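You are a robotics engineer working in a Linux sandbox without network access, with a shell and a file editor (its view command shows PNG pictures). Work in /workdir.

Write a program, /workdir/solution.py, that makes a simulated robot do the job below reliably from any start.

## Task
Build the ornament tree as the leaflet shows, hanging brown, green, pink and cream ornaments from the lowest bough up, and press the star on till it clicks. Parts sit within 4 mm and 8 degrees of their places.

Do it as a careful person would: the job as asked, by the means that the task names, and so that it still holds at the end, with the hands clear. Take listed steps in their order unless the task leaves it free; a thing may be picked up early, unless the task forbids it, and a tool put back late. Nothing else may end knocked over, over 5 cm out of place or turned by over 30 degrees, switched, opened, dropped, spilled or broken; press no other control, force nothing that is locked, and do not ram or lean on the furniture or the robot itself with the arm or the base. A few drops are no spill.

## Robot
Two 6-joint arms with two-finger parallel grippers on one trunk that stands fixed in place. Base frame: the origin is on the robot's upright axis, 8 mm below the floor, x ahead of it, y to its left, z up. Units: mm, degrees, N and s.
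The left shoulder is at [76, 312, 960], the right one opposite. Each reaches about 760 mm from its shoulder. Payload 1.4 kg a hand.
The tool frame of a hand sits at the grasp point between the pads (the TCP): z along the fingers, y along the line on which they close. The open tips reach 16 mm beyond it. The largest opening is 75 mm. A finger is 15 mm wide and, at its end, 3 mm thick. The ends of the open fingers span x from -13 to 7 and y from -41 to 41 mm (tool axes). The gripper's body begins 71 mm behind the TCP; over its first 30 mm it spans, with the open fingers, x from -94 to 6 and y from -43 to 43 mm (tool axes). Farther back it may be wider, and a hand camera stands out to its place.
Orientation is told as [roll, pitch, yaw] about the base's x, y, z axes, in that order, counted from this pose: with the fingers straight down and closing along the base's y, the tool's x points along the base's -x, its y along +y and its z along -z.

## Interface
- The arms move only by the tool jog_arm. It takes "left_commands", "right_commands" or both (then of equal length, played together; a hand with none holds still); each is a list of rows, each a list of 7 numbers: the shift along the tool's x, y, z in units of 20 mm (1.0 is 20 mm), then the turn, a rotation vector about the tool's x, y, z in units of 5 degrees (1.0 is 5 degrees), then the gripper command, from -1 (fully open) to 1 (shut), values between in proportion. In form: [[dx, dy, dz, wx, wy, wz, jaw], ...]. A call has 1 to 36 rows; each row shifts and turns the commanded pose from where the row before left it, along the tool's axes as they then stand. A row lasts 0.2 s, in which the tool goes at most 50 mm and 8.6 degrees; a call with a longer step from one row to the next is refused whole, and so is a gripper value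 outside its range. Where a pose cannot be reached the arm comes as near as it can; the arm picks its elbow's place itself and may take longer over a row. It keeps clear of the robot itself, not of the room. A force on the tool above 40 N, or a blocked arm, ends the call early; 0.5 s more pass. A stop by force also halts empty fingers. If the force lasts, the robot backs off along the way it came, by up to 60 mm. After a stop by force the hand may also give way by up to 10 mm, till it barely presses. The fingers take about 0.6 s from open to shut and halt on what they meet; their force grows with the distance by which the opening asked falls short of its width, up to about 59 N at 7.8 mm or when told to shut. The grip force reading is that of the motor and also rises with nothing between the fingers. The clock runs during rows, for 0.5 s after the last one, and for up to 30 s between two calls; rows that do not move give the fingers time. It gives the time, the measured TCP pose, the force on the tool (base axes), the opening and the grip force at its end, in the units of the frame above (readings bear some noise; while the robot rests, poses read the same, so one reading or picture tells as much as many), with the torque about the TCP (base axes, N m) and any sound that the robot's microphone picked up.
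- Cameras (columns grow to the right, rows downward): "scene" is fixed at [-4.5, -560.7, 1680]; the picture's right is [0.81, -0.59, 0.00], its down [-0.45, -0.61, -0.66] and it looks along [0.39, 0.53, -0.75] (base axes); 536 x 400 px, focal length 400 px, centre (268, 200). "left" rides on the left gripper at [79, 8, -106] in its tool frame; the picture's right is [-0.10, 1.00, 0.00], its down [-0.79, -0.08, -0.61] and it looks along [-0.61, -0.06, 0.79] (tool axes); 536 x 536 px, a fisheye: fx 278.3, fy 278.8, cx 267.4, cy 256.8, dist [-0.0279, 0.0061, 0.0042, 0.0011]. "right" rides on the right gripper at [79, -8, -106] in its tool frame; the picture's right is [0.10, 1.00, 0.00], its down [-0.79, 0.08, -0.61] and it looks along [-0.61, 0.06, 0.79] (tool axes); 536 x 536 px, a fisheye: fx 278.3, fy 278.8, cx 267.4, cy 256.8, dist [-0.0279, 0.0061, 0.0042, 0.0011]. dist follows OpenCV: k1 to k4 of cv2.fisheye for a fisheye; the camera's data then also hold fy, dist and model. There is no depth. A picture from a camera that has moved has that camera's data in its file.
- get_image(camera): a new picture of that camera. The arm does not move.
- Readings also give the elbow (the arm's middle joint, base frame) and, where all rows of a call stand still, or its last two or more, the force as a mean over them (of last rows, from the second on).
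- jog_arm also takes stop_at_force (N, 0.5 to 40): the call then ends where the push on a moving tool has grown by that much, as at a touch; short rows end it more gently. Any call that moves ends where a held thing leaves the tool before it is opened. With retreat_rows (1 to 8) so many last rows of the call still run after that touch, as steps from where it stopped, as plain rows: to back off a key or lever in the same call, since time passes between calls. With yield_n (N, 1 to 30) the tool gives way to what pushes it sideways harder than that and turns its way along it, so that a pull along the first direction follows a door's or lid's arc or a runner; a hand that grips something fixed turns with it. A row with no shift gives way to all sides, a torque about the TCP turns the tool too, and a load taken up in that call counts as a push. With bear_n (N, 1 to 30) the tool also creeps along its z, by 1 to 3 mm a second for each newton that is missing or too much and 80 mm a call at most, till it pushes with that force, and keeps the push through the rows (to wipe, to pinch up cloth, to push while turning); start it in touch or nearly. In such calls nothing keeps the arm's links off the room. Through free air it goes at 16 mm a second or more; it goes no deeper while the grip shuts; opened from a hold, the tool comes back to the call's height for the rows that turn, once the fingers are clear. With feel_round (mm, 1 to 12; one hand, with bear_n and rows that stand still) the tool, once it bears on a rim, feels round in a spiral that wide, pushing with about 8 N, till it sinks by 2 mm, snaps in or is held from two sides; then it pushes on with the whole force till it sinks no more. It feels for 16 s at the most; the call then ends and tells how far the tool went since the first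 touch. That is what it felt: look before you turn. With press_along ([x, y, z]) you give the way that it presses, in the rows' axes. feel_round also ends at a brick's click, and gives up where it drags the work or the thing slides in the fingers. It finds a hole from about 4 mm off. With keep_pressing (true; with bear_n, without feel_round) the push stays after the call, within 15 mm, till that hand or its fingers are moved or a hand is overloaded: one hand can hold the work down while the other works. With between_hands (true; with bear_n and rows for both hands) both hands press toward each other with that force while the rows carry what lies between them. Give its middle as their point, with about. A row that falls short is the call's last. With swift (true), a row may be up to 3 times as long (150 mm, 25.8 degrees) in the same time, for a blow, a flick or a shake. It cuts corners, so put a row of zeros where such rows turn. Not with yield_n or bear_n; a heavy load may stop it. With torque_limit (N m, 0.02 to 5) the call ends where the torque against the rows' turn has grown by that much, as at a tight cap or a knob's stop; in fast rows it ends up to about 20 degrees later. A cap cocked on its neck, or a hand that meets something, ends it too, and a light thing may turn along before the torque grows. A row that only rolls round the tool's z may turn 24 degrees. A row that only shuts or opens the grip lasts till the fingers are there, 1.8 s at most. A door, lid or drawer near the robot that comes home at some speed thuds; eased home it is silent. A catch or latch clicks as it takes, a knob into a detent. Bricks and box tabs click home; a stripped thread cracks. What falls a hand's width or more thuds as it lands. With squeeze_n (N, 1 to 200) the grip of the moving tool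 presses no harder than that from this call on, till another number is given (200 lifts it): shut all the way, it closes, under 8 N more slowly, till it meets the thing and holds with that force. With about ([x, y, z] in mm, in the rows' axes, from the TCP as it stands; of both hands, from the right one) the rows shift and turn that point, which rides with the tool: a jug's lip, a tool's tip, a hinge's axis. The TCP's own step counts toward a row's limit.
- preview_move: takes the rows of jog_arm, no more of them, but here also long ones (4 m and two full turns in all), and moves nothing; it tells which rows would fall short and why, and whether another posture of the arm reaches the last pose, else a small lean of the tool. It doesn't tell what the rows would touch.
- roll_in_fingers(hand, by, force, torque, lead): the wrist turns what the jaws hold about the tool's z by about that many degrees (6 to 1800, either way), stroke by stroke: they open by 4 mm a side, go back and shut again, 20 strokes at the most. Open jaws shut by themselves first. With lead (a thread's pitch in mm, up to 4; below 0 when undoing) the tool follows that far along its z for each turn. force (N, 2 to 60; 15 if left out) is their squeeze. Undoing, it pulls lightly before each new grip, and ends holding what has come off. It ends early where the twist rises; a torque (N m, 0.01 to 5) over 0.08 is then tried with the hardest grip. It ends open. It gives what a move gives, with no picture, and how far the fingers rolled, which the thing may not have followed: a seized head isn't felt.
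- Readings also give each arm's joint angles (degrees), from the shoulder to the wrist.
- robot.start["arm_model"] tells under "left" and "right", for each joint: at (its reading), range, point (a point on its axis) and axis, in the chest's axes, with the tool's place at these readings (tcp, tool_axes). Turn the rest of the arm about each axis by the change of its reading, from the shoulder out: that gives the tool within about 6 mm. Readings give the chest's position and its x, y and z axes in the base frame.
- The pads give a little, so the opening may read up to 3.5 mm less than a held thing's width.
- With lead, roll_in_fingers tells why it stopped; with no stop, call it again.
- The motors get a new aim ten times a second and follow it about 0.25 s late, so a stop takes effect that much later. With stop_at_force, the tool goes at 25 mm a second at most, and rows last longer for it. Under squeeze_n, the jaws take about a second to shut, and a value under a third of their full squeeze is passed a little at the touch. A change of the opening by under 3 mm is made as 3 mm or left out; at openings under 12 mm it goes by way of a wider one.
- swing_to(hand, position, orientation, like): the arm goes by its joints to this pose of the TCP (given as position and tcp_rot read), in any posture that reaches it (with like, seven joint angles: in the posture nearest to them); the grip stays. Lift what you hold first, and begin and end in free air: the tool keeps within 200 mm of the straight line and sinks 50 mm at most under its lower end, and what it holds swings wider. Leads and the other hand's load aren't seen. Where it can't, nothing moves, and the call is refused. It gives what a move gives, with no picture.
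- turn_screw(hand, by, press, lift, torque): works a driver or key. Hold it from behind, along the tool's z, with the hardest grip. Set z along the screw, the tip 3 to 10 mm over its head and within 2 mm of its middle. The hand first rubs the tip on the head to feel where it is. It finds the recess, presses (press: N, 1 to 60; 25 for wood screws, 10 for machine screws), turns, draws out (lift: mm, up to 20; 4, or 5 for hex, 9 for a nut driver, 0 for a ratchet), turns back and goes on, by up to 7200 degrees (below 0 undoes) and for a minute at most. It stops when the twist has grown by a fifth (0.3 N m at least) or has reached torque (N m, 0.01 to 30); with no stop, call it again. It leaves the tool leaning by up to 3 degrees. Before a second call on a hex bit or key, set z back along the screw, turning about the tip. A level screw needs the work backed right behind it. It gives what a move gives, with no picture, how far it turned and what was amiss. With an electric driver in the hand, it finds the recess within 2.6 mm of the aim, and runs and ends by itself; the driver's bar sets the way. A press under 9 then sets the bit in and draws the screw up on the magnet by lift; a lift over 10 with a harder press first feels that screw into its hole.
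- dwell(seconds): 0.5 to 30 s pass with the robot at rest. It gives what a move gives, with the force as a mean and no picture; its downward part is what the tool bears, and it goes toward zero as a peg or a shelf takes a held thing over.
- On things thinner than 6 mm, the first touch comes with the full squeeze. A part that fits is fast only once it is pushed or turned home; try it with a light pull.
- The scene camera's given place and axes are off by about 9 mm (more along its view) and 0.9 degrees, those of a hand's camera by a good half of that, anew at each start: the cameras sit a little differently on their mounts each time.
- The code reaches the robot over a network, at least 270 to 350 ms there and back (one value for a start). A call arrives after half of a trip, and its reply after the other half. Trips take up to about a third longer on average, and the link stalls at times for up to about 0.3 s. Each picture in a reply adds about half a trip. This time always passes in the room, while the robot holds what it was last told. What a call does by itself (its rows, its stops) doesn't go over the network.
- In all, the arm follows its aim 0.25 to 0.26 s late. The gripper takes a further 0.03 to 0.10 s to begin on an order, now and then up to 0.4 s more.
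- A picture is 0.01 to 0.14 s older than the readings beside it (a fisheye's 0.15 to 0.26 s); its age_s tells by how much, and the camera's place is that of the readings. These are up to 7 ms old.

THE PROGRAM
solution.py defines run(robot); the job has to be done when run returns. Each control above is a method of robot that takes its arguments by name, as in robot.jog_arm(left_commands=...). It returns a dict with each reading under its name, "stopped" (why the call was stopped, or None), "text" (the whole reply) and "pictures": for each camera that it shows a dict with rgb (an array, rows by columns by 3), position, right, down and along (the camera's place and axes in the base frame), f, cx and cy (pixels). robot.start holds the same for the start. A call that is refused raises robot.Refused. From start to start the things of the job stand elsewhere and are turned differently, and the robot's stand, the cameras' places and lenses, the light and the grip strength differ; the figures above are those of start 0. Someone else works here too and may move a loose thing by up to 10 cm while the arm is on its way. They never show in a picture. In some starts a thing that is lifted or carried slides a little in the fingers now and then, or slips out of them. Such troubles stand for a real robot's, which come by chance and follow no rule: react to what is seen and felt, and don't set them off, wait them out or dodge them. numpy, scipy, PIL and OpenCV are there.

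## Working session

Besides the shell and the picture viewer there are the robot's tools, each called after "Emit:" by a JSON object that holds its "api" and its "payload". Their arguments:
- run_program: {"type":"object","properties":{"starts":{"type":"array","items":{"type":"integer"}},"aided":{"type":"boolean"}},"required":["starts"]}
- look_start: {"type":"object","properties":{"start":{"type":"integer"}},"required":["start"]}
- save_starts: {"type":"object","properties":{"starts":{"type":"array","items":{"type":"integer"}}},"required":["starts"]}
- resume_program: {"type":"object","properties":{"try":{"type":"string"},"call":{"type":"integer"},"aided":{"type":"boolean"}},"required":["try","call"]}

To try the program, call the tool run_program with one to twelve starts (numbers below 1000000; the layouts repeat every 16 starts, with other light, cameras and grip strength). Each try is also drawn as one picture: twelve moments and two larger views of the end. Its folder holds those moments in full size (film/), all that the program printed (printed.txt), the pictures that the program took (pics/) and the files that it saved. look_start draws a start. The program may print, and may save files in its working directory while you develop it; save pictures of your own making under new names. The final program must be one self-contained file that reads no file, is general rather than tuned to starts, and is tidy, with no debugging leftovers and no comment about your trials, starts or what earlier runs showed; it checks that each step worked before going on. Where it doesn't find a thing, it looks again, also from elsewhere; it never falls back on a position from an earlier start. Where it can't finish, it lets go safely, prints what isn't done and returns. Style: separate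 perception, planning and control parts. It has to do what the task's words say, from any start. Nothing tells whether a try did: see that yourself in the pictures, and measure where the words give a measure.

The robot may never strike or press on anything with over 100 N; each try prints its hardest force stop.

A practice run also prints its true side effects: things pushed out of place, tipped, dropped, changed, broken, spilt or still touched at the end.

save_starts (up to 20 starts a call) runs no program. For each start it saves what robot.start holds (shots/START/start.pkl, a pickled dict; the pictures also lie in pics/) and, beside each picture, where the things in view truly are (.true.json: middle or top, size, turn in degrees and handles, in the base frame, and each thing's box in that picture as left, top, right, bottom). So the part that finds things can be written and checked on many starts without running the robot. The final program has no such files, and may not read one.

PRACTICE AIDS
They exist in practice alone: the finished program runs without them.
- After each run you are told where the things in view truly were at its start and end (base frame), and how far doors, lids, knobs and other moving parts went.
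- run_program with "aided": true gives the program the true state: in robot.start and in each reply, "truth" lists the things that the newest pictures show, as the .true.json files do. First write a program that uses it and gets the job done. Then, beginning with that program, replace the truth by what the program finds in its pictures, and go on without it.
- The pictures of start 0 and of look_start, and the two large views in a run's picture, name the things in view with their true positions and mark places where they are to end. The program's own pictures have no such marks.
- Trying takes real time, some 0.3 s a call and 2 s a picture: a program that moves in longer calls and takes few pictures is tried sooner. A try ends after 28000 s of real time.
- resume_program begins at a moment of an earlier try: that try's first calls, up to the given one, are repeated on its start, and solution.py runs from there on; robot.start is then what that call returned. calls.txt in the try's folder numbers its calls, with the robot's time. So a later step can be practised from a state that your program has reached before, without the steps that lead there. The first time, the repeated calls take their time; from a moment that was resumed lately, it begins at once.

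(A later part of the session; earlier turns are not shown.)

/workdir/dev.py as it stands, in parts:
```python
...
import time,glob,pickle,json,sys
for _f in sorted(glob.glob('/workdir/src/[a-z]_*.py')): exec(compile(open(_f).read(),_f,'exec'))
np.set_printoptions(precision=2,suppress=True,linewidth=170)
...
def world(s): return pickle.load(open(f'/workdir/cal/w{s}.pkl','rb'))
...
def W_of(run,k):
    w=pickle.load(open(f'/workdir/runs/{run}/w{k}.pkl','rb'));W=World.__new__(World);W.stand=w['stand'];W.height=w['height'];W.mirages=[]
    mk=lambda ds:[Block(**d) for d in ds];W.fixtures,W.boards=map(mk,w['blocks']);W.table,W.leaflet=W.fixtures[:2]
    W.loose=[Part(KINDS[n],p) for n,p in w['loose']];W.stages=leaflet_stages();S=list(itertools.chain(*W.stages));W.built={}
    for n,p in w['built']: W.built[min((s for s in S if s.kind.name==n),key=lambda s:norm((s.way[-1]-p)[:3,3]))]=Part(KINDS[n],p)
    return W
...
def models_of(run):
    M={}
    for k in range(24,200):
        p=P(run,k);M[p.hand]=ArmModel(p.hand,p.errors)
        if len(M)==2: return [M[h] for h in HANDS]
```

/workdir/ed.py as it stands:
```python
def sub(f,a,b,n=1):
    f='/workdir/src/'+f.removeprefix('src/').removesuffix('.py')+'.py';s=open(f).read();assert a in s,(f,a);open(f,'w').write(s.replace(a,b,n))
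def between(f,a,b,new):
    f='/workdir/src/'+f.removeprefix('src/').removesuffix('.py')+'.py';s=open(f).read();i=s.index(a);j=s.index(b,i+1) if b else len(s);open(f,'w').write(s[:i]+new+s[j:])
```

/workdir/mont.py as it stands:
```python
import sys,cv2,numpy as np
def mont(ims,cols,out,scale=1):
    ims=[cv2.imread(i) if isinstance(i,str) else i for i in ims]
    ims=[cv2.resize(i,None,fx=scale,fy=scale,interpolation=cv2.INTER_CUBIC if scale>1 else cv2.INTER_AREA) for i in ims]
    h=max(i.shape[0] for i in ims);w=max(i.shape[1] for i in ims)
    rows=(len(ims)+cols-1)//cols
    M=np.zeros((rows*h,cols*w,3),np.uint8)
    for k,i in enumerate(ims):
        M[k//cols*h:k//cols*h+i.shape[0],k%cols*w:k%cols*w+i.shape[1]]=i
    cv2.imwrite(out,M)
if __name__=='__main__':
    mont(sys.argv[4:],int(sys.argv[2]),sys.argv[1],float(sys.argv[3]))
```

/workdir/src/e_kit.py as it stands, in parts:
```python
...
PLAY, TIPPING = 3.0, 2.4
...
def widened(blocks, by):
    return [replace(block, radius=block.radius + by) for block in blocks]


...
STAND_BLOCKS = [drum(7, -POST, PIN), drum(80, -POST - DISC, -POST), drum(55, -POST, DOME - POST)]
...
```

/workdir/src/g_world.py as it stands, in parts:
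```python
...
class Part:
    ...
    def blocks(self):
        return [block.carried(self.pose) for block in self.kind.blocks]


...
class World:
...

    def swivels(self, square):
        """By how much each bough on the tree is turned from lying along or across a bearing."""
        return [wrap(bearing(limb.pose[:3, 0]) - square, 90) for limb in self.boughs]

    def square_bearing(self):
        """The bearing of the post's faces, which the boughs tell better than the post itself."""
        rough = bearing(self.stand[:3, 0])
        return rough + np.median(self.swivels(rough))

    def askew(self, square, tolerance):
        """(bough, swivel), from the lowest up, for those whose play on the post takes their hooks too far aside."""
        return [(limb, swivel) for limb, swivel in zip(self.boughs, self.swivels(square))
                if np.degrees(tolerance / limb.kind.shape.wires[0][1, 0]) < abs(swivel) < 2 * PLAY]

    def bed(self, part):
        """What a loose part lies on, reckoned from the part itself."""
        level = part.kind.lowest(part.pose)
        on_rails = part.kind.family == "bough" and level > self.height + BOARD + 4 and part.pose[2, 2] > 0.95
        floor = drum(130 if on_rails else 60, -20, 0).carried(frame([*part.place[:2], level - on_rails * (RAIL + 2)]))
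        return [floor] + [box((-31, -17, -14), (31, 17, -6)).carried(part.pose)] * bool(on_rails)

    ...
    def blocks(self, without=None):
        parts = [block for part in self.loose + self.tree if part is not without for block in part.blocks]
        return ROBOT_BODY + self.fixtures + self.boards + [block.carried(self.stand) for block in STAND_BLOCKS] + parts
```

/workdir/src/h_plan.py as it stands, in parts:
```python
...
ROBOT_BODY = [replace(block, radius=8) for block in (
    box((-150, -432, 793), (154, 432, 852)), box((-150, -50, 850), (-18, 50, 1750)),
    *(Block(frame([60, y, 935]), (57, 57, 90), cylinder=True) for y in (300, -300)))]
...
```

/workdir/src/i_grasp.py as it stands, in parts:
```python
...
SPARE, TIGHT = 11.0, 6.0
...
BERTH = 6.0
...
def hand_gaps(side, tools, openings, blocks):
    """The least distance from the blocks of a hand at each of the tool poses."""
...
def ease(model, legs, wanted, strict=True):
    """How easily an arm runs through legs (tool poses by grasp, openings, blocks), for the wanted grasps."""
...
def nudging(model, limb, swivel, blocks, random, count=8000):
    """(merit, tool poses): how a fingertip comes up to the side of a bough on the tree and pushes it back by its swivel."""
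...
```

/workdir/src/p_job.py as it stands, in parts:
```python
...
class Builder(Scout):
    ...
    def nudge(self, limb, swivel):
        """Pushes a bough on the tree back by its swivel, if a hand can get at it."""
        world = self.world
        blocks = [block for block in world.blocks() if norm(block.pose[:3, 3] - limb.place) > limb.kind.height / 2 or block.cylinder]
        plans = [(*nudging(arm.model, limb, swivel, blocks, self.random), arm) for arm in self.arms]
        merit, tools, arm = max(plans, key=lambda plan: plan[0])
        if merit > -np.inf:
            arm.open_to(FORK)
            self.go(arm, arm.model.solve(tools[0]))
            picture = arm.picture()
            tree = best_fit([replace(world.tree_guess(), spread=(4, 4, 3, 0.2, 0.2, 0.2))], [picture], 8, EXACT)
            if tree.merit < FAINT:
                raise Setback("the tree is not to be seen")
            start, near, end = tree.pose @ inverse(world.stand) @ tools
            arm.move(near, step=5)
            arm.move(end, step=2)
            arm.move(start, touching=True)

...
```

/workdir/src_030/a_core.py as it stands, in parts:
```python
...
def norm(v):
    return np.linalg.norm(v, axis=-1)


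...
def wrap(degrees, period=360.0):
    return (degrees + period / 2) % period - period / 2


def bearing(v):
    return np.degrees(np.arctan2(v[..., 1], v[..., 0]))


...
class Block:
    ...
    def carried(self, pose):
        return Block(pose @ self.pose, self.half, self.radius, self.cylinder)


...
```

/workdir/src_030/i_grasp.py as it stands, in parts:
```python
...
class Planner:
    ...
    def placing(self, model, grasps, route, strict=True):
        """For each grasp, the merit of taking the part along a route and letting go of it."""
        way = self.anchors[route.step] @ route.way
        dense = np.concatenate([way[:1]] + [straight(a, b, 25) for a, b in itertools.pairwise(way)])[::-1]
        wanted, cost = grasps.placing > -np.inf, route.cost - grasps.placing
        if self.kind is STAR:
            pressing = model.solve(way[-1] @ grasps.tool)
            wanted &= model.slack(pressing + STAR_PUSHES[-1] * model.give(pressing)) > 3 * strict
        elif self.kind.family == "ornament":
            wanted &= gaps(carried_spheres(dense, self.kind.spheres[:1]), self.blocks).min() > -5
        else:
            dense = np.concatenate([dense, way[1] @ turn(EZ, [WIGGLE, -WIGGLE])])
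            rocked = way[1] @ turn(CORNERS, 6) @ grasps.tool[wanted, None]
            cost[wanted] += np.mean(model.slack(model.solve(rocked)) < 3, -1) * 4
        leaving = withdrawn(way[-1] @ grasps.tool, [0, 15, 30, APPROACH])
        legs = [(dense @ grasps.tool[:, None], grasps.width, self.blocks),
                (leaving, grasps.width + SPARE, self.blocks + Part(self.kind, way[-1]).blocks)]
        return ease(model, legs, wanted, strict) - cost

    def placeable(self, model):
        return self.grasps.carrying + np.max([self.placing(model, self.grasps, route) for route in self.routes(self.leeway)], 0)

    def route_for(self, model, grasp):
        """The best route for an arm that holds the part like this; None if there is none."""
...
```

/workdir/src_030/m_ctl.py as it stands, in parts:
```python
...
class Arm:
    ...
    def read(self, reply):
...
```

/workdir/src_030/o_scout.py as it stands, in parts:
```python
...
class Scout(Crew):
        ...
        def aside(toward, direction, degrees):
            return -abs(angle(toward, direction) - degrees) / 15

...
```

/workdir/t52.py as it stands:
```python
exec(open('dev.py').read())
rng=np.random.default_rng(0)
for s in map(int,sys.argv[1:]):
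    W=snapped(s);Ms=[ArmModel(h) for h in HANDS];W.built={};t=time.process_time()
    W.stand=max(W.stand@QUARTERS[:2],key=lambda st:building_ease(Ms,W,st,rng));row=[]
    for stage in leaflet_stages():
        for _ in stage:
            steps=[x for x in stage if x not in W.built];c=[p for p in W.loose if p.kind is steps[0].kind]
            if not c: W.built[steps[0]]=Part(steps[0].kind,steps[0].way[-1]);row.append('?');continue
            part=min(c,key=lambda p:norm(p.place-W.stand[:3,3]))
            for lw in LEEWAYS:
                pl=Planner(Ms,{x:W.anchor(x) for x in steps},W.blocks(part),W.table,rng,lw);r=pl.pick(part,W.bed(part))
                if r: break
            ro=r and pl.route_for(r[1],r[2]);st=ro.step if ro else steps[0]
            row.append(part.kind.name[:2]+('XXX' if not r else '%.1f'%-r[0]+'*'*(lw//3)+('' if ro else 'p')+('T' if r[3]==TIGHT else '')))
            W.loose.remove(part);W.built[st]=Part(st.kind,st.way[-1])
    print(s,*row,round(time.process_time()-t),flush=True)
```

```bash
cd /workdir && ls -la /tmp/old1.txt; sed -n 1,50p src/i_grasp.py; sed -n 125,431p src/i_grasp.py
```

```text
-rw-r--r-- 1 agent agent 0 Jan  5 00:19 /tmp/old1.txt
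# =============================================================================
# Planning: grasps, hand-overs and places
# =============================================================================

# By how much a hand opens wider than a part: as a rule, and in a tight corner.
SPARE, TIGHT = 11.0, 6.0
# The opening of a hand that pushes a part.
FORK = 12
# Where the forearm is, is less well known than where the hand is.
PADDING = 12.0
# The room that a hand keeps from the tree if it can: a bough swivels at the lightest touch.
BERTH = 6.0
HOVER = 12.0
APPROACH = 45.0
WIGGLE = 4.0
CORNERS = (QUARTERS @ turn(EZ, 45))[:, :3, 0]
FIRMEST = 200.0
STAR_PUSHES = (3, 6, 9, 13, 17, 21, 25, 29, 33)


@dataclass
class Grasps:
    """Tool poses in a part's frame, the spots, widths and forces of their grips, and their merits for carrying and placing."""

    tool: np.ndarray
    spot: np.ndarray
    width: np.ndarray
    force: np.ndarray
    carrying: np.ndarray
    placing: np.ndarray

    def __getitem__(self, index):
        return Grasps(*(values[index] for values in vars(self).values()))

    @property
    def gape(self):
        """How wide a hand opens to take the part from the other one."""
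        return np.maximum(self.width + SPARE + 3, 30)


def hand_gaps(side, tools, openings, blocks):
    """The least distance from the blocks of a hand at each of the tool poses."""
    least, steps = np.zeros(len(tools)), np.round(openings / 2) * 2
    for opening in np.unique(steps):
        chosen = np.flatnonzero(steps == opening)
        for batch in np.array_split(chosen, len(chosen) // 2000 + 1):
            least[batch] = gaps(carried_spheres(tools[batch], hand_spheres(side, opening)), blocks).min(-1)
    return least


    """Poses, relative to the pin's top, that circle a round hole over it while they sink."""
    phases = np.linspace(0, 1080, 19)
    shifts = (1 + vigour) * np.sin(np.radians(phases / 6))[:, None] * (rotation(phases[:, None] * EZ) @ EX)
    return np.concatenate([raised(frame(), [3]), raised(frame(shifts), np.linspace(0, -7, 19)), raised(frame(), [-9, -10.5])])


def ease(model, legs, wanted, strict=True):
    """How easily an arm runs through legs (tool poses by grasp, openings, blocks), for the wanted grasps."""
    least_slack, least_room = (5, 1) if strict else (1.5, -2)
    slack, room = np.where(wanted, 99.0, -99.0), np.full(len(wanted), FAR)
    for tools, _, _ in legs:
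        left = slack > least_slack
        slack[left] = np.minimum(slack[left], model.slack(model.solve(tools[left])).min(-1))
    for tools, openings, blocks in legs:
        steps = np.round(openings / 2) * 2
        for k, opening in itertools.product(range(tools.shape[1]), np.unique(steps)):
            left = (slack > least_slack) & (room > least_room) & (steps == opening)
            if left.any():
                space = Space(model, blocks, opening, padding=PADDING)
                room[left] = np.minimum(room[left], space.clearance(model.solve(tools[left, k])))
    merit = -5 / np.maximum(slack, 1) - 3 / np.maximum(room + 1, 1)
    return np.where((slack > least_slack) & (room > least_room), merit, -np.inf)


def inland(table, places):
    """How far places are from the table's edges."""
    return (table.half - abs(apply(inverse(table.pose), places)))[:, :2].min(1)


def varied(tools, merit, count, apart=25.0):
    """Indices of the best tool poses that differ clearly from each other."""
    merit, chosen = merit.copy(), []
    marks = apply(tools, np.array([[0, 0, 0], [0, 0, -70], [70, 0, -70]]))
    while len(chosen) < count and merit.max() > -np.inf:
        chosen.append(merit.argmax())
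        merit[norm(marks - marks[chosen[-1]]).max(-1) < apart] = -np.inf
    return np.array(chosen, int)


@dataclass(eq=False)
class Step:
    """One part's way onto the tree, as its poses in the stand's frame; an ornament's step names that of its bough."""

    kind: Kind
    way: np.ndarray
    limb: object = None

    def variants(self, fineness):
        """(cost, way): the way itself, and makeshifts that leave the part to swing or slide into its place."""
        if self.kind.family == "ornament":
            ring = frame(RING_HEIGHT * EZ)
            grid = itertools.product(*(range(-most, most + 1, step // fineness) for most, step in ((80, 20), (20, 20), (32, 16))))
            return [(norm(np.divide(turns, (11, 8, 7))), self.way @ ring @ frame(axes=rotation(turns)) @ inverse(ring))
                    for turns in grid]
        heights = {"bough": (0, 25, 70, 130), "star": (0,)}.get(self.kind.family, (0, 25))
        return [(height / 25, raised(self.way, [0, 0, height])) for height in heights
                if height < self.way[1, 2, 3] - self.way[2, 2, 3] - 12]


@dataclass
class Route:
    step: Step
    way: np.ndarray
    cost: float


def hook_way(limb):
    """An ornament's poses in a bough's frame: before the hook's tip, round its dip, and hanging."""
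    _, dip, tip = limb.shape.wires[0]
    return frame(np.array([tip + [HOVER, 0, -1], dip + [1, 0, 3], dip - [0, 0, 10]]) - RING_HEIGHT * EZ)


def leaflet_stages():
    """The leaflet's stages in their order; the steps within a stage may be taken in any order."""
    stages, height = [], DOME - POST
    for level, (limb, trinket) in enumerate(zip(BOUGHS, ORNAMENTS)):
        for kind in (BEAD if level else TRUNK, limb):
            way = frame((np.array([[PIN + HOVER], [0], [height]]) + kind.height / 2) * EZ) @ turn(EZ, 90 * level)
            stages.append([Step(kind, way)])
            height += kind.height
        stages.append([Step(trinket, way[-1] @ end @ hook_way(limb), stages[-1][0]) for end in limb.alike])
    return stages + [[Step(STAR, frame((np.array([[PIN + HOVER], [PIN], [0]]) + STAR_TUBE) * EZ))]]


@dataclass
class Meeting:
    """A hand-over: the giver's posture and the taker's grasp."""

    merit: float
    joints: np.ndarray
    grasp: Grasps


class Planner:
    """Finds how a part gets to one of its places: in one hand, or passed from hand to hand.

    The anchors tell, for each step that may be taken, the frame in which its way counts. The leeway is the cost of
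    the makeshifts that it puts up with, and caprice makes it try other grasps than the best ones.
    """

    def __init__(self, models, anchors, blocks, table, random, leeway=0.0, caprice=0.0):
        self.models, self.anchors, self.blocks, self.table, self.random = models, anchors, blocks, table, random
        self.kind, self.leeway = next(iter(anchors)).kind, leeway
        grasps = grasps_for(self.kind)
        self.grasps = replace(grasps, carrying=grasps.carrying - caprice * random.random(len(grasps.tool)) ** 0.2)
        self.placeable, self.offers = cache(self.placeable), cache(self.offers)

    def partner(self, model):
        return self.models[model is self.models[0]]

    def routes(self, dearest, fineness=1):
        """All routes up to a cost, the cheaper ones first."""
        return sorted((Route(step, way @ alike, cost) for step in self.anchors for cost, way in step.variants(fineness)
                       if cost <= dearest for alike in self.kind.alike), key=lambda route: route.cost)

    def placing(self, model, grasps, route, strict=True):
        """For each grasp, the merit of taking the part along a route and letting go of it."""
        way = self.anchors[route.step] @ route.way
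        dense = np.concatenate([way[:1]] + [straight(a, b, 25) for a, b in itertools.pairwise(way)])[::-1]
        wanted, cost, berth = grasps.placing > -np.inf, route.cost - grasps.placing, 0
        if self.kind is STAR:
            pressing = model.solve(way[-1] @ grasps.tool)
            wanted &= model.slack(pressing + STAR_PUSHES[-1] * model.give(pressing)) > 3 * strict
        elif self.kind.family == "ornament":
            wanted &= gaps(carried_spheres(dense, self.kind.spheres[:1]), self.blocks).min() > -5
            berth = max(BERTH - self.leeway, 0)
        else:
            dense = np.concatenate([dense, way[1] @ turn(EZ, [WIGGLE, -WIGGLE])])
            rocked = way[1] @ turn(CORNERS, 6) @ grasps.tool[wanted, None]
            cost[wanted] += np.mean(model.slack(model.solve(rocked)) < 3, -1) * 4
        leaving = withdrawn(way[-1] @ grasps.tool, [0, 15, 30, APPROACH])
        legs = [(dense @ grasps.tool[:, None], grasps.width, self.blocks),
                (leaving, grasps.width + SPARE, widened(self.blocks, berth) + Part(self.kind, way[-1]).blocks)]
        return ease(model, legs, wanted, strict) - cost

    def placeable(self, model):
        return self.grasps.carrying + np.max([self.placing(model, self.grasps, route) for route in self.routes(self.leeway)], 0)

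    def route_for(self, model, grasp):
        """The best route for an arm that holds the part like this; None if there is none."""
        best, chosen = -np.inf, None
        for route in self.routes(self.leeway + 2.9, fineness=2):
            if route.cost < -best and (merit := self.placing(model, grasp, route, strict=False)[0]) > best:
                best, chosen = merit, route
        return chosen

    def offers(self, model, count=2500):
        """Postures in which an arm may hold a part out to the other one, and their merits."""
        places = self.random.uniform([300, -130, 880], [540, 130, 1160], (count, 3))
        pitch, roll, spin = self.random.uniform([-135, -80, -112], [0, 80, 112], (count, 3)).T
        joints = model.solve(frame(places) @ tool_axes(bearing(places - model.base[:3, 3]), pitch, roll) @ turn(EZ, spin))
        merit = np.minimum(inland(self.table, places) - 200, 0) / 150 - (places[:, 2] - 880) / 600
        merit -= 5 / np.maximum(model.slack(joints), 1)
        good = Space(model, self.blocks).clearance(joints) > 25
        return joints[good], merit[good]

    def finger_room(self, giver, held, taken):
        """The least gap between the two hands as the taker comes in and the giver draws back."""
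        between, room = inverse(held.tool) @ taken.tool, FAR
        for opening, back, ahead in ((0, 0, (0, 20, APPROACH)), (SPARE, 0, (0,)), (SPARE, 20, (0,)), (SPARE, APPROACH, (0,))):
            hand = [Cluster(carried_spheres(frame(-back * EZ), hand_spheres(giver.side, round(held.width[0] + opening))))]
            for distance in ahead:
                tools = between @ frame(-distance * EZ)
                room = np.minimum(room, hand_gaps(-giver.side, tools, taken.width if opening else taken.gape, hand))
        return room

    def arm_room(self, giver, held, meeting):
        """The least gap round the arms at a hand-over, but for that between the hands."""
        taker, tool = self.partner(giver), giver.tool(meeting.joints)
        giving = Space(giver, self.blocks, held.width[0], carried_spheres(inverse(held.tool[0]), self.kind.spheres))
        taking = Space(taker, self.blocks)
        joints = taker.solve(withdrawn(tool @ inverse(held.tool[0]) @ meeting.grasp.tool[0], [0, APPROACH]))
        room = min(giving.clearance(giver.solve(withdrawn(tool, [0, APPROACH]))).min(), taking.clearance(joints).min())
        if room < 0:
            return room
        spheres, (links, hand) = taking.spheres(taker.links(joints)), giving.obstacles(meeting.joints)
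        return min(room, gaps(spheres, [links]).min(), gaps(spheres[:, :ARM_SPHERES], [hand]).min())

    def still_meets(self, giver, held, meeting):
        return self.finger_room(giver, held, meeting.grasp)[0] > 1.5 and self.arm_room(giver, held, meeting) > 8

    def meetings(self, giver, held, merit):
        """Hand-overs from a grasp to grasps of the other hand with the given merits, the better ones first."""
        taker, (postures, offer_merit) = self.partner(giver), self.offers(giver)
        if self.kind.family == "bough":
            # Seen end on, a bough is hard to aim at.
            merit = merit + np.minimum(norm(apply(self.grasps.tool, CAMERA)[:, 1:]) - 80, 0) / 25
        chosen = np.union1d(varied(self.grasps.tool, merit, 200, 12), varied(self.grasps.tool, merit, 150, 45))
        room = self.finger_room(giver, held, self.grasps[chosen])
        chosen, merit = chosen[room > 4], merit[chosen[room > 4]] - 8 / room[room > 4]
        parts = giver.tool(postures) @ inverse(held.tool[0])
        for k in varied(self.grasps.tool[chosen], merit, 40) if len(chosen) else ():
            taken = self.grasps[chosen[k:k + 1]]
            slack = taker.slack(taker.solve(withdrawn(parts @ taken.tool[0], [0, APPROACH]))).min(-1)
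            total = np.where(slack > 8, merit[k] + offer_merit - 10 / np.maximum(slack, 1), -np.inf)
            meetings = (Meeting(total[p], postures[p], taken) for p in np.argsort(-total)[:min(5, np.count_nonzero(slack > 8))])
            yield from itertools.islice((meeting for meeting in meetings if self.arm_room(giver, held, meeting) > 18), 1)

    def meeting(self, giver, held, twice=True):
        """The best hand-over after which the taker can place the part, or else pass it back for that."""
        taker = self.partner(giver)
        found = list(itertools.islice(self.meetings(giver, held, self.placeable(taker)), 4))
        if twice and not found:
            for meeting in itertools.islice(self.meetings(giver, held, self.grasps.carrying + self.grasps.placing), 8):
                if second := self.meeting(taker, meeting.grasp, twice=False):
                    found.append(Meeting(meeting.merit + second.merit, meeting.joints, meeting.grasp))
        return max(found, key=lambda meeting: meeting.merit, default=None)

    def picking(self, model, part, bed, spare):
        """For each grasp, the merit of taking up a loose part with the hand opened wider than it by the spare."""
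        tools = lifted(part.pose @ self.grasps.tool, [0, 7, 14, 22, 32, APPROACH])
        width, blocks = self.grasps.width, self.blocks + bed
        return ease(model, [(tools, width + spare, blocks), (tools[:, :1], width, blocks)], width > 0) - (SPARE - spare) / 3

    def pick(self, part, bed):
        """(merit, arm model, grasp, spare) for taking up a loose part with as few hand-overs as may be; None if there is none."""
        spares = (SPARE, TIGHT)
        by_spare = {model: np.array([self.picking(model, part, bed, spare) for spare in spares]) for model in self.models}
        picking = {model: merits.max(0) for model, merits in by_spare.items()}
        direct = {model: merit + self.placeable(model) for model, merit in picking.items() if merit.max() > -np.inf}
        options = [(merit.max(), model, merit.argmax()) for model, merit in direct.items() if merit.max() > -np.inf]
        for good_enough, count, apart, twice in ((-5, 6, 25, False), (-6.5, 10, 70, False), (-np.inf, 2, 25, True)):
            if any(merit > good_enough for merit, _, _ in options):
                break
            for model, merit in picking.items():
                for k in varied(self.grasps.tool, merit + self.grasps.carrying, count, apart):
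                    if meeting := self.meeting(model, self.grasps[[k]], twice):
                        options.append((merit[k] + self.grasps.carrying[k] + meeting.merit, model, k))
        if options:
            merit, model, k = max(options, key=lambda option: option[0])
            return merit, model, self.grasps[[k]], spares[by_spare[model][:, k].argmax()]


def building_ease(models, world, stand, random):
    """How easily the arms reach all places of a tree that is turned like this stand."""
    blocks, total = world.blocks(), 0.0
    for step in itertools.chain(*leaflet_stages()):
        if step.kind.family in ("bough", "ornament"):
            planner = Planner(models, {step: stand}, blocks, world.table, random)
            total += max(*(planner.placeable(model).max() for model in models), -10)
            if step.kind.family == "ornament" and gaps(carried_spheres(stand @ step.way, step.kind.spheres), world.blocks()).min() < 0:
                total -= 50
        blocks = blocks + Part(step.kind, stand @ step.way[-1]).blocks
    return total


def room_round(kind, poses, blocks, table):
    """How far a part that lies in each of the poses is from all but the table."""
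    return gaps(carried_spheres(poses, kind.spheres), [block for block in blocks if block is not table]).min(-1)


def stretch(model, places):
    """How far places are from the distance at which an arm works best."""
    return abs(norm((places - model.base[:3, 3])[:, :2]) - 360)


def shoving(model, part, blocks, bed, table, random, count=12000):
    """(merit, tool poses, shift): how the fingertips come down beside a loose part and push it to a handier spot."""
    kind, level, opening = part.kind, part.kind.lowest(part.pose), np.full(count, FORK)
    course, behind, length, share, pitch, roll, spin = random.uniform(
        [0, 15, 30, 0, -70, -40, -115], [360, 55, 130, 0.4, 10, 40, 115], (count, 7)).T
    way = rotation(course[:, None] * EZ) @ EX
    tips, shifts = part.place - behind[:, None] * way, length[:, None] * way
    start = frame(tips) @ tool_axes(bearing(tips - model.base[:3, 3]), pitch, roll) @ turn(EZ, spin) @ frame(-16 * EZ)
    lowest = apply(start, hand_spheres(model.side, FORK)[:4, :3])[..., 2].min(-1)
    start = raised(start, level + 4 + share * (part.place[2] - level) - lowest)
    end = frame(shifts + (behind[:, None] - 15) * way) @ start
    tools = np.stack([raised(start, APPROACH), raised(start, 15), start, frame(shifts / 2) @ start, end, raised(end, APPROACH)], 1)
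    room = room_round(kind, frame(np.linspace(0, 1, 6)[:, None, None] * shifts) @ part.pose, blocks, table)
    wanted = (room.min(0) > np.minimum(room[0], 0) - 1) & (inland(table, part.place + shifts) > 60)
    merit = ease(model, [(tools[:, :3], opening, blocks + bed + part.blocks), (tools[:, 3:], opening, blocks)], wanted)
    merit += room[-1] / 20 - stretch(model, part.place + shifts) / 50 - behind / 30
    return merit.max(), tools[merit.argmax(), ::2], shifts[merit.argmax()]


def nudging(model, limb, swivel, blocks, random, count=8000):
    """(merit, tool poses): how a fingertip comes up to the side of a bough on the tree and pushes it back by its swivel."""
    length, sense, opening = limb.kind.shape.wires[0][0, 0], -np.sign(swivel), np.full(count, FORK)
    ends = limb.pose @ turn(EZ, -swivel) @ random.choice(limb.kind.alike, count)
    out, low, pitch, roll, spin = random.uniform([0.5, 0, -110, -80, -115], [0.9, 6, 0, 80, 115], (count, 5)).T
    tips, way = (ends @ frame(np.outer(out * length, EX) - np.outer(low, EZ)))[:, :3, 3], sense * ends[:, :3, 1]
    tools = frame(tips) @ tool_axes(bearing(tips - model.base[:3, 3]), pitch, roll) @ turn(EZ, spin) @ frame(-16 * EZ)
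    edges = np.linspace(FINGER[:3], FINGER[1:4], 8).reshape(-1, 3) + FORK / 2 * EY
    x, y, z = apply(inverse(ends) @ tools, np.vstack([edges, edges * [1, -1, 1]])).T
    overlap = np.where(abs(z) < 5.5, sense * y + breadth(limb.kind, x) / 2, -FAR).max(0)
    tools = frame(-(overlap[:, None] + [APPROACH, 30, 15, 0])[..., None] * way[:, None]) @ tools[:, None]
    merit = ease(model, [(tools, opening, widened(blocks, BERTH)), (tools[:, :3], opening, limb.blocks)], overlap > 5)
    merit += 3 * out + 2 * np.sum(tools[:, 0, :3, 2] * way, -1)
    return merit.max(), tools[merit.argmax(), [0, 2, 3]]


def unloading(model, load, opening, blocks, table, random, count=6000):
    """A tool pose in which a held part all but rests on a free spot of the table."""
    kind = load.kind
    spots = apply(table.pose, random.uniform(-1, 1, (count, 3)) * (table.half - 90) * [1, 1, 0] + table.half * EZ)
    tilt, drop = random.exponential(8, count), 2 + random.exponential(6, count)
    poses = turn(EZ, random.uniform(0, 360, count)) @ turn(EX, tilt) @ turn(EZ, random.uniform(0, 360, count))
    poses = poses @ random.choice(kind.rests.reshape(-1, 4, 4), count) @ random.choice(kind.alike, count)
    poses = frame(spots) @ raised(poses, drop - kind.lowest(poses))
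    tools, room = poses @ inverse(load.pose), room_round(kind, poses, blocks, table)
    legs = [(np.concatenate([lifted(tools, [0, APPROACH]), withdrawn(tools, [APPROACH])], 1), np.full(count, opening + SPARE), blocks)]
    merit = ease(model, legs, room > 10) + room / 15 - tilt / 8 - drop / 5 - (stretch(model, spots) / 70) ** 2
    if merit.max() == -np.inf:
        raise Setback(f"found no place to put the {kind.name} down")
    return tools[merit.argmax()]
```

```bash
cd /workdir && sed 's#/workdir/src/#/workdir/src_030/#' dev.py > dev030.py && sed 's/dev.py/dev030.py/' t52.py > t52o.py && (timeout 550 python3 t52o.py 12 3 8 > /tmp/old1.txt 2>&1 & timeout 550 python3 t52.py 12 3 8 > /tmp/new1.txt 2>&1; wait; cat /tmp/old1.txt; echo; cat /tmp/new1.txt)
```

```text
12 tr4.7T lo11.5p br1.9 br3.3 be3.8p lo9.4p gr1.6 gr6.4p be4.0p sh6.1p pi1.7 pi2.0 be1.7 sh6.1p cr2.1 cr5.7p st4.4p 88
3 tr3.9p lo13.0p br1.2 br7.3p be1.5 lo9.5p gr1.3 gr1.6 be1.3 sh6.4p pi1.4 pi3.8* be1.3 sh6.4p cr1.4 cr6.1p st4.5p 92
8 tr4.4p lo6.6p br3.8 br7.4p be1.7 lo8.0p gr2.0 gr1.7 be1.4 sh5.9p pi1.8 pi2.2 be1.4 sh5.8p cr1.7 cr1.8 st4.2p 97

12 tr4.7T lo11.9p br1.6 br10.1**p be4.0p lo9.1p gr1.6 gr2.2 be4.0p sh6.4p pi1.6 pi8.0*p be1.7 sh6.0p cr2.3 cr2.4 st10.9p 116
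3 tr3.8p lo12.6p br1.3 br3.9* be1.5 lo9.0p gr1.3 gr1.6 be1.3 sh6.4p pi1.4 pi6.9p be1.3 sh6.6p cr1.4 cr6.6*p st4.5p 111
8 tr4.8p lo6.6p br4.7p br8.5*p be1.7 lo8.0p gr2.1 gr1.8 be1.4 sh6.0p pi1.8 pi2.4 be1.4 sh5.7p cr1.7 cr1.8 st4.1p 103
```

```bash
cd /workdir && for r in runs/028_* runs/030_*; do echo $r $(grep -E '^(=====|ROUTE|REROUTE)' $r/log.txt | awk '/^=====/{k=$2" "$3} /ROUTE/{v=$NF; if (v!="0.0" && k ~ /ball|drop/) printf "%s:%s%s ", k, ($1=="REROUTE"?"re":""), v}'); done; cat t59.py; cat tr.sh; cat t57.py
```

```text
runs/028_start48
runs/028_start49 brown ball:1.8 pink drop:re1.5
runs/028_start51
runs/028_start52 brown ball:reNone brown ball:0.9 pink drop:re1.2
runs/028_start55
runs/028_start56 brown ball:re1.1
runs/028_start57 brown ball:re1.1 green ball:reNone cream drop:1.5
runs/028_start58 green ball:re2.6 cream drop:2.7
runs/028_start62 brown ball:re2.3
runs/028_start92 brown ball:1.1 green ball:re0.9
runs/030_start108 pink drop:re1.9
runs/030_start53
runs/030_start54
runs/030_start59 cream drop:2.2
runs/030_start63
runs/030_start67 brown ball:4.6 green ball:re1.9
runs/030_start72 brown ball:2.7 brown ball:reNone brown ball:1.5 brown ball:1.5
runs/030_start77 green ball:reNone green ball:1.2 cream drop:reNone cream drop:1.5
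runs/030_start78 pink drop:reNone pink drop:2.1
runs/030_start82
# room of the hand at each ornament's release
exec(open('dev.py').read())
R=[]
for d in sorted(sum((glob.glob(f'runs/{r}_start*') for r in sys.argv[1:]),[])):
    run=d[5:];L=open(f'{d}/log.txt').read().splitlines()
    calls=[l.split() for l in open(f'{d}/calls.txt')];pt=[float(c[1]) for c in calls if c[3]=='get_image'];ct=[];t=0
    for l in L:
        w=l.lstrip('! ').split()
        if len(w)>2 and w[0].isdigit() and w[1] in 'lr': t=float(w[0])
        if l.startswith(('ROUTE','REROUTE')) and 'None' not in l: cost=float(w[-1])
        if l.startswith('CONFIRM True'): ct.append((t+1.5,cost))
    for k in (3,4,7,8,11,12,15,16):
        W=W_of(run,k);s=list(W.built)[-1];j=max(j for j,t in enumerate(pt) if t<=ct[k-1][0])
        while not P(run,j).load: j-=1
        a=P(run,j);del W.built[s];W.loose=[];held=a.tool@a.load[1]
        way=max((W.anchor(s)@s.way@al for al in s.kind.alike),key=lambda w:np.trace(w[0,:3,:3].T@held[:3,:3]))
        ring=frame(42*EZ);dR=frame(axes=way[0,:3,:3].T@held[:3,:3]);way=way@ring@dR@inverse(ring)
        tools=way@inverse(a.load[1]);side=1 if a.hand=='left' else -1;B=[b for p in W.tree for b in p.blocks]
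        g=[hand_gaps(side,T,np.full(len(T),o),B).min() for T,o in((tools,41.),(withdrawn(tools[-1],[0,15,30,45]),55.),(withdrawn(tools[-1],[0,15,30,45]),50.))]
        c=inverse(a.load[1])[:3,1]
        R.append((g[1],f'{run} {k} {a.hand[0]} cost {ct[k-1][1]} room {np.round(g)} closing {c}'))
R.sort()
for r in R[:42]: print(r[1])
print(np.percentile([r[0] for r in R],[10,25,50,75,90]))
#!/bin/bash
for d in runs/$1_start*; do echo "## $d  pass $(grep -c ^PASS $d/log.txt) route $(grep -c ^ROUTE $d/log.txt) reroute $(grep -c ^REROUTE $d/log.txt) peck $(grep -c ^PECK $d/log.txt)"; grep -n -E "^(Trying|Giving|Not done|The tree|The hands|NOWAY|SHOVE|!!)" $d/log.txt | grep -v -E "heard: ?(a )?(snap|click)" | grep -v -E "[0-9] head pan" | head -25 | tr -s ' ' | sed -E 's/lead \[[^]]*\]//' | cut -c1-220; done
exec(open('dev.py').read())
for run in sys.argv[1:]:
    print(run)
    for k in range(1,18):
        f=f'runs/{run}/w{k}.pkl'
        if not os.path.exists(f): continue
        w=pickle.load(open(f,'rb'));S=w['stand']
        print(k,S[:3,3].round(1),'%.1f'%wrap(bearing(S[:3,0]),90),[('%.1f'%wrap(bearing((S@p)[:3,0]),90)) for n,p in w['built'] if 'bough' in n])
```

```bash
cd /workdir && cat src/o_scout.py src/n_crew.py src/m_ctl.py
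```

```text
# =============================================================================
# The job: looking
# =============================================================================

def telling_points(part):
    """The points of a part that tell most about how it is turned."""
    if part.kind.family == "ornament":
        return apply(part.pose, part.kind.shape.wires[0][:-1:8])
    if part.kind.family == "star":
        return apply(part.pose, np.array([[0, 0, -STAR_TUBE], [0, 0, -30], [15, 0, 0], [-15, 0, 0]]))
    return apply(part.pose, part.kind.shape.holes[int(part.pose[2, 2] < 0)])


class Scout(Crew):
    """Takes the pictures that keep the knowledge of the table up to date."""

    def __init__(self, robot):
        super().__init__(robot)
        # The directions from which the held part has been seen, and how the two arms' reckonings differ there.
        self.views, self.discord = [], frame()

    def overview(self, jitter):
        """Pictures of the whole table, from postures that differ from the usual ones by up to the jitter."""
        pictures = []
        for arm in self.arms:
            self.go(arm, PARKED)
        for arm in self.arms:
            if not arm.load:
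                arm.open_to(75)
                postures = SURVEY + self.random.uniform(-jitter, jitter, SURVEY.shape) * [1, 0.3, 0.3, 0.3, 1, 1]
                for joints in postures[arm.space(self.blocks()).clearance(postures) > 0]:
                    self.travel(arm, joints)
                    pictures.append(arm.picture())
                self.travel(arm, PARKED)
        return pictures

    def survey(self, jitter):
        """Calibrates the arms and finds all that is on the table."""
        self.unfold()
        pictures = self.overview(jitter)
        models = {hand: ArmModel(hand) for hand in HANDS}
        calibration = Calibration(pictures, models)
        stand, views = find_stand(pictures)
        calibration.level(np.degrees(np.cross(EZ, stand[:3, 2])), views)
        self.world = World(pictures, calibration.cloud, find_stand(pictures)[0])
        for arm in self.arms:
            arm.model = models[arm.hand]
        for kind in KIT:
            self.follow_up(kind, pictures)

    def follow_up(self, kind, pictures):
        """Looks closely at whatever might be a missing part of a kind."""
        world = self.world
        for _, part in world.suspects(kind, pictures, 6)[:3] if world.missing(kind) > 0 else ():
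            if world.missing(kind) and world.vacant(part.place):
                world.loose.append(part)
                self.examine(part)

    def two_views(self, part, points, slope, distance):
        """Pictures of a part from two directions; a bough is seen from its sides, where its hooks tell up from down."""
        def broadside(toward):
            return -4 * abs(toward @ part.pose[:3, 0]) * (part.kind.family == "bough")

        def aside(toward, direction, degrees):
            return -abs(angle(toward, direction) - degrees) / 15

        arm = self.nearest(part.place)
        first = self.look(arm, points, lambda toward: broadside(toward) + aside(toward, EZ, slope), part, distance)
        second = self.look(arm, points, lambda toward: broadside(toward) + aside(toward, EZ, slope) / 3
                           + 1.25 * aside(toward, first.eye - part.place, 45), part, distance)
        return [first, second]

    def examine(self, part):
        return self.world.examine(part, self.two_views(part, np.vstack([telling_points(part), [part.place] * 2]), 20, 160))

    def find(self, kind):
        """A loose part of a kind, freshly examined; the table is searched anew if any such part has gone astray."""
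        world = self.world
        for jitter in (0, 4, 12):
            if jitter or world.missing(kind) > 0:
                pictures = self.overview(jitter)
                world.take_stock(pictures)
                self.follow_up(kind, pictures)
            parts = [part for part in world.loose if part.kind is kind]
            if parts:
                part = min(parts, key=lambda part: (part.refusals, norm(part.place - world.stand[:3, 3])))
                if self.examine(part):
                    return part
        raise Setback(f"found no {kind.name}")

    def circle_post(self, distance):
        """Pictures of the post from four directions that differ in how they meet its faces."""
        points, bearings, pictures = apply(self.world.stand, np.array([[0, 0, 0], [0, 0, -50]])), [], []

        def novelty(toward):
            apart = np.min([abs(wrap(bearing(toward) - seen, 90)) for seen in bearings], 0, initial=22)
            return apart / 8 - abs(toward[:, 2] - 0.35)

        for _ in range(4):
            pictures.append(self.look(self.nearest(points[0]), points, novelty, distance=distance))
            bearings.append(bearing(pictures[-1].eye - points[0]))
        return pictures

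    def study_post(self):
        """Measures the stand from near by; it is looked for anew if it is not where it was."""
        world = self.world
        distance = 220 if len(world.built) > 1 else 140
        if not world.square_up(self.circle_post(distance)):
            world.stand = upright(find_stand(self.overview(4), world.tree_guess().shape)[0])
            if not world.square_up(self.circle_post(distance)):
                raise Setback("the post is not to be seen")

    def watch(self, arm, points=(), keep_off=()):
        """Turns the other camera on a held part, across the holding hand's view and unlike the views of it so far."""
        held = Part(arm.load.kind, arm.tool @ arm.load.pose)
        own, axis = unit(apply(arm.tool, CAMERA) - held.place), held.pose[:3, 2] * np.sign(held.pose[2, 2])
        steep = {"trunk": 0.7, "bead": 0.7, "bough": 0.55}.get(held.kind.family, 0.35)

        def rate(toward):
            repeats = sum(np.exp(-(angle(toward @ held.pose[:3, :3], seen) / 25) ** 2) for seen in self.views)
            return -2 * (toward @ own) ** 2 - 12 * steep * (toward @ axis - steep) ** 2 - 2 * repeats

        other, sight = self.other(arm), Cluster(np.linspace([*held.place, 15], [*apply(arm.tool, CAMERA), 0], 10))
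        self.face(other, np.vstack([telling_points(held), *points]), rate, keep_off=[sight, *keep_off])
        self.views.append(apply(inverse(held.pose) @ other.tool, CAMERA))
        self.discord = frame()

    def regard(self, arm, others=(), unsure=False):
        """Finds out with both cameras how a part lies in the fingers, and fits other guesses along with it."""
        own, other = arm.picture(), self.other(arm).picture()
        reckoned = other.pose
        other.move_to(self.discord @ reckoned)
        pictures, screens = fit_load(arm.load, arm.grasp.spot[0], [own, other], others, unsure)
        self.discord = pictures[1].pose @ inverse(reckoned)
        return pictures, screens

    def confirm(self, step):
        """Tells whether a step's part is in its place."""
        world = self.world
        part = Part(step.kind, world.stand @ step.way[-1])
        world.loose.append(part)
        try:
            slope = {"bough": 40, "trunk": 80}.get(step.kind.family, 65)
            pictures = self.two_views(part, apply(part.pose, spread_out(step.kind.corners, 6)), slope, 190)
        finally:
            world.loose.remove(part)
        return world.confirm(step, pictures)

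    def review(self):
        """Looks over the ornaments once more, and takes those that no longer hang off the list of built parts."""
        world, pictures = self.world, self.circle_post(260)
        for step in [step for step in world.built if step.kind.family == "ornament"]:
            del world.built[step]
            if not world.confirm(step, pictures):
                self.confirm(step)


class Crew:
    """Both arms, moving and looking clear of each other and of all that is known."""

    def __init__(self, robot):
        self.arms = [Arm(robot, hand) for hand in HANDS]
        self.random = np.random.default_rng(0)
        self.world = None

    def other(self, arm):
        return self.arms[arm is self.arms[0]]

    @property
    def holder(self):
        return next((arm for arm in self.arms if arm.load), None)

    def nearest(self, place):
        """The free arm that is nearest to a place."""
        return min(self.arms, key=lambda arm: (bool(arm.load), norm(arm.model.base[:3, 3] - place)))

    def blocks(self, without=None):
        return self.world.blocks(without) if self.world else ROBOT_BODY + UNEXPLORED

    def make_room(self, arm, postures):
        """Parks the other arm if it stands near any of these postures."""
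        other = self.other(arm)
        if gaps(arm.space([]).spheres(arm.model.links(postures)), other.obstacles).min() < MARGIN:
            self.travel(other, PARKED)

    def travel(self, arm, joints):
        """Moves an arm by a free way; if the robot balks at that, by one that gives its other parts a wider berth."""
        if abs(arm.joints - joints).max() > 0.5:
            other = self.other(arm).obstacles
            space = arm.space(self.blocks() + other)
            try:
                arm.follow(Trip(space, arm.joints, joints, self.random).poses(), rest=1)
            except Balk:
                arm.follow(Trip(replace(space, shunned=ROBOT_BODY + other), arm.joints, joints, self.random).poses(), rest=1)

    def go(self, arm, joints):
        """Moves an arm once the other one, if it is idle, is parked; arms that cross are undone in the order that works."""
        other = self.other(arm)
        if np.isnan(joints).any():
            raise Setback("a pose is out of reach")
        if not other.load and abs(other.joints - PARKED).max() > 3:
            try:
                self.travel(other, PARKED)
            except Setback:
                self.travel(arm, PARKED)
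                self.travel(other, PARKED)
        self.travel(arm, joints)

    def unfold(self):
        for arm in self.arms:
            arm.move(frame([*arm.tool[:2, 3], 1065]) @ tool_axes(0, -25), step=16)
        for arm in self.arms:
            self.travel(arm, PARKED)

    def face(self, arm, points, rate, without=None, distance=160.0, keep_off=()):
        """Turns an arm's camera on some points, from a direction that rate likes."""
        other = self.other(arm)
        space = arm.space([*self.blocks(), *keep_off, *(other.obstacles if other.load else [])])
        screens = self.blocks(without) + (Space(other.model, [], other.opening).obstacles(other.joints) if other.load else [])
        try:
            self.go(arm, viewpoint(space, arm.joints, points, screens, rate, self.random, distance, 250))
        except Impasse:
            self.go(arm, viewpoint(space, PARKED, points, screens, rate, self.random, distance, 40))

    def look(self, arm, points, rate, without=None, distance=160.0):
        self.face(arm, points, rate, without, distance)
        return arm.picture()


# =============================================================================
# Control
# =============================================================================

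def stated_tool(reply, hand):
    axes = Rotation.from_euler("xyz", reply[hand + "_tcp_rot"], degrees=True).as_matrix()
    return frame(reply[hand + "_position"], axes @ np.diag([-1.0, 1, -1]))


class Arm:
    """One arm, commanded in true poses; its load is a part in the tool frame."""

    def __init__(self, robot, hand):
        self.robot, self.hand = robot, hand
        self.nominal, self.model = ArmModel(hand), ArmModel(hand)
        self.mount = inverse(stated_tool(robot.start, hand)) @ stated_camera(robot.start["pictures"][hand])
        self.jaw, self.load, self.grasp, self.clicked = -1.0, None, None, False
        self.read(robot.start)
        # The pose last commanded, and the twist by which it leads the tool when nothing touches.
        self.aim, self.lead = self.stated, np.zeros(6)

    def read(self, reply):
        self.reply = reply
        self.stated = stated_tool(reply, self.hand)
        self.readings = self.nominal.solve(self.stated)
        if np.isnan(self.readings).any():
            self.readings = np.delete(reply[self.hand + "_joint angles"], 2)
        self.opening = reply[self.hand + "_grip_width"]
        self.force = np.array(reply[self.hand + "_force"])

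    @property
    def joints(self):
        return self.model.joints(self.readings)

    @property
    def tool(self):
        return self.model.tool(self.joints)

    @property
    def hold(self):
        """The grasp as it has turned out."""
        return replace(self.grasp, tool=inverse(self.load.pose)[None], width=np.array([self.opening]))

    def space(self, blocks):
        load = carried_spheres(self.load.pose, self.load.kind.spheres) if self.load else np.zeros((0, 4))
        return Space(self.model, blocks, self.opening, load)

    @property
    def obstacles(self):
        return self.space([]).obstacles(self.joints)

    def within_reach(self, poses):
        return poses[self.model.slack(self.model.solve(poses)) > 1]

    def jog(self, rows, **options):
        """One call; tells whether it ran to its end."""
        try:
            self.read(self.robot.jog_arm(**{self.hand + "_commands": rows}, **options))
        except self.robot.Refused as refusal:
            raise Setback(f"a move of the {self.hand} arm was refused") from refusal
        text = self.reply["text"]
        self.clicked |= bool(re.search("heard:.*(snap|click)", text))
        through = not self.reply["stopped"] and "out of reach" not in text
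        for row in np.array(rows):
            self.aim = self.aim @ frame(20 * row[:3], rotation(5 * row[3:6])) if through else self.stated
        if self.load and (self.opening < 0.4 * self.grasp.width[0] or "left the tool" in text):
            kind, self.load = self.load.kind, None
            raise Setback(f"the {kind.name} slipped out of the {self.hand} hand")
        return through

    def still(self, count):
        return [[0.0] * 6 + [self.jaw]] * count

    def rows(self, poses, push):
        joints = self.model.solve(np.asarray(poses))
        if np.isnan(joints).any():
            raise Setback("a pose is out of reach")
        rows, last = [], self.aim
        readings = self.model.readings(joints) + np.reshape(push, (-1, 1)) * self.model.give(joints)
        for goal in nudged(self.nominal.tool(readings), self.lead):
            for pose in straight(last, goal, 48, 8.4):
                step, last = inverse(last) @ pose, pose
                rows.append(np.r_[step[:3, 3] / 20, rotation_vector(step) / 5, self.jaw].tolist())
        return rows

    def feel(self, poses, push=0.0, rest=0, **options):
        """Runs through poses in touch with something, pressing down by push; tells whether nothing stopped it."""
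        rows = self.rows(poses, push) + self.still(rest)
        return all(self.jog(rows[k:k + 36], **options) for k in range(0, len(rows), 36))

    def follow(self, poses, rest=0, touching=False):
        if not touching:
            if norm(twist_between(self.stated, self.aim) / [6, 6, 6, 1.2, 1.2, 1.2]) > 1:
                self.aim = self.stated
            self.lead = twist_between(self.stated, self.aim)
        if not self.feel(poses, rest=rest):
            raise (Balk if "would meet" in self.reply["text"] else Setback)(f"the {self.hand} arm was held up on its way")

    def move(self, *poses, step=8.0, **options):
        legs = itertools.pairwise([self.tool, *poses])
        self.follow(np.concatenate([straight(start, end, step, step / 2) for start, end in legs]), **options)

    def reach(self, *poses, step=8.0):
        """Moves through free air and makes up for what the soft joints fall short by."""
        self.move(*poses, step=step)
        for _ in range(2):
            short = twist_between(self.tool, poses[-1])
            if 1.4 < norm(short) < 7:
                self.move(nudged(self.tool, 0.7 * short))

    def open_to(self, width):
        self.jaw = max(1 - width / 37.5, -1)
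        self.jog(self.still(1))

    def shut(self, force):
        self.jaw = 1.0
        self.jog(self.still(1), squeeze_n=float(force))

    def picture(self):
        data = self.robot.get_image(camera=self.hand)["pictures"][self.hand]
        return Picture(self.hand, data, self.mount, self.opening, self.model)
```

```bash
cd /workdir && cat > /tmp/e.py <<'EOF'
from ed import *
sub('i_grasp','wanted, cost, berth = grasps.placing > -np.inf, route.cost - grasps.placing, 0','wanted, cost = grasps.placing > -np.inf, route.cost - grasps.placing')
sub('i_grasp','''            berth = max(BERTH - self.leeway, 0)
''','')
sub('i_grasp','''widened(self.blocks, berth) + Part(self.kind, way[-1]).blocks)]
        return ease(model, legs, wanted, strict) - cost
''','''self.blocks + Part(self.kind, way[-1]).blocks)]
        merit = ease(model, legs, wanted, strict) - cost
        hangs = (merit > -np.inf) & bool(route.step.limb)
        room = hand_gaps(model.side, leaving[hangs, 0], grasps.width[hangs] + SPARE, self.blocks)
        merit[hangs] -= 0.5 * np.maximum(BERTH - room, 0)
        return merit
''')
sub('i_grasp','np.divide(turns, (11, 8, 7))','np.divide(turns, (11, 8, 5.5))')
between('g_world','''    @property
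    def boughs(self):''','    def bed(self','''    def swivels(self, square):
        """For each bough that is built in, how far it is turned from lying along or across a bearing."""
        return {limb: wrap(bearing((self.stand @ limb.pose)[:3, 0]) - square, 90)
                for limb in self.built.values() if limb.kind.family == "bough"}

    def square_bearing(self):
        """The bearing of the post's faces, which the boughs tell better than the post itself."""
        rough = bearing(self.stand[:3, 0])
        return rough + np.median(list(self.swivels(rough).values()))

    def askew(self, square, tolerance):
        """(bough, swivel), from the lowest up, for those whose play on the post takes their hooks too far aside."""
        return [(limb, swivel) for limb, swivel in self.swivels(square).items()
                if np.degrees(tolerance / limb.kind.shape.wires[0][1, 0]) < abs(swivel) < 2 * PLAY]

''')
between('g_world','    def blocks(self, without=None):',None,'''    def blocks(self, without=None):
        loose = [block for part in self.loose if part is not without for block in part.blocks]
        built = [block for part in self.built.values() if part is not without for block in part.blocks]
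        return ROBOT_BODY + self.fixtures + self.boards + loose + [block.carried(self.stand) for block in STAND_BLOCKS + built]


''')
sub('p_job','''        blocks = [block for block in world.blocks() if norm(block.pose[:3, 3] - limb.place) > limb.kind.height / 2 or block.cylinder]
        plans = [(*nudging(arm.model, limb, swivel, blocks, self.random), arm) for arm in self.arms]
''','''        part = Part(limb.kind, world.stand @ limb.pose)
        plans = [(*nudging(arm.model, part, swivel, world.blocks(limb), self.random), arm) for arm in self.arms]
''')
EOF
PYTHONPATH=. python3 /tmp/e.py
cat > t63.py <<'EOF'
exec(open('dev.py').read())
rng=np.random.default_rng(0)
for run in sys.argv[1:]:
    W=W_of(run,17);Ms=models_of(run);row=[];t=time.process_time()
    for limb in W.swivels(0):
        for sw in (2.5,-2.5):
            r=[nudging(m,Part(limb.kind,W.stand@limb.pose),sw,W.blocks(limb),rng) for m in Ms]
            row.append('%s%+d:%.1f/%.1f'%(limb.kind.name[:7],sw,r[0][0],r[1][0]))
    print(run,*row,round(time.process_time()-t),flush=True)
EOF
(timeout 500 python3 t63.py 030_start{53,54,59,63,77} & timeout 500 python3 t63.py 030_start{82,67,72,78,108}; wait)
```

```text
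030_start82 longest+2:3.5/-inf longest-2:3.5/3.8 long bo+2:3.5/3.8 long bo-2:3.5/-inf short b+2:3.6/-inf short b-2:3.7/3.6 shortes+2:3.5/3.6 shortes-2:3.3/3.6 13
030_start53 longest+2:2.2/2.1 longest-2:3.7/3.5 long bo+2:3.6/3.8 long bo-2:3.5/3.8 short b+2:3.3/3.0 short b-2:3.7/3.7 shortes+2:3.7/3.7 shortes-2:3.5/3.8 16
030_start54 longest+2:3.7/3.8 longest-2:-inf/3.2 long bo+2:-inf/-0.2 long bo-2:3.8/3.7 short b+2:3.8/3.8 short b-2:3.4/3.7 shortes+2:3.5/3.7 shortes-2:3.6/3.8 14
030_start67 longest+2:3.2/3.4 longest-2:3.7/3.7 long bo+2:3.8/3.8 long bo-2:3.9/3.8 short b+2:2.9/3.7 short b-2:3.6/3.8 shortes+2:3.7/3.8 shortes-2:3.8/3.7 18
030_start72 longest+2:3.5/3.3 longest-2:2.9/3.7 long bo+2:1.9/1.7 long bo-2:3.7/3.6 short b+2:3.5/3.7 short b-2:3.4/3.8 shortes+2:3.6/3.6 shortes-2:3.6/3.7 14
030_start59 longest+2:3.3/3.2 longest-2:3.6/3.6 long bo+2:3.7/3.8 long bo-2:3.6/3.9 short b+2:3.6/3.5 short b-2:3.8/3.6 shortes+2:3.5/3.9 shortes-2:3.5/3.8 18
030_start78 longest+2:3.7/3.8 longest-2:-inf/2.9 long bo+2:-inf/3.4 long bo-2:3.7/3.8 short b+2:3.7/3.7 short b-2:3.6/3.4 shortes+2:3.6/3.8 shortes-2:3.7/3.8 16
030_start63 longest+2:2.7/2.9 longest-2:3.8/3.7 long bo+2:3.7/3.8 long bo-2:3.5/3.6 short b+2:3.6/3.7 short b-2:3.8/3.6 shortes+2:3.6/3.8 shortes-2:3.6/3.6 16
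030_start108 longest+2:3.7/1.9 longest-2:3.6/3.7 long bo+2:3.6/3.9 long bo-2:3.3/3.8 short b+2:3.8/1.8 short b-2:3.7/3.5 shortes+2:3.4/3.7 shortes-2:3.6/3.7 13
030_start77 longest+2:3.1/2.4 longest-2:3.5/3.5 long bo+2:3.8/3.7 long bo-2:2.0/2.6 short b+2:3.6/3.8 short b-2:3.7/3.9 shortes+2:3.7/3.2 shortes-2:3.6/3.5 15
```

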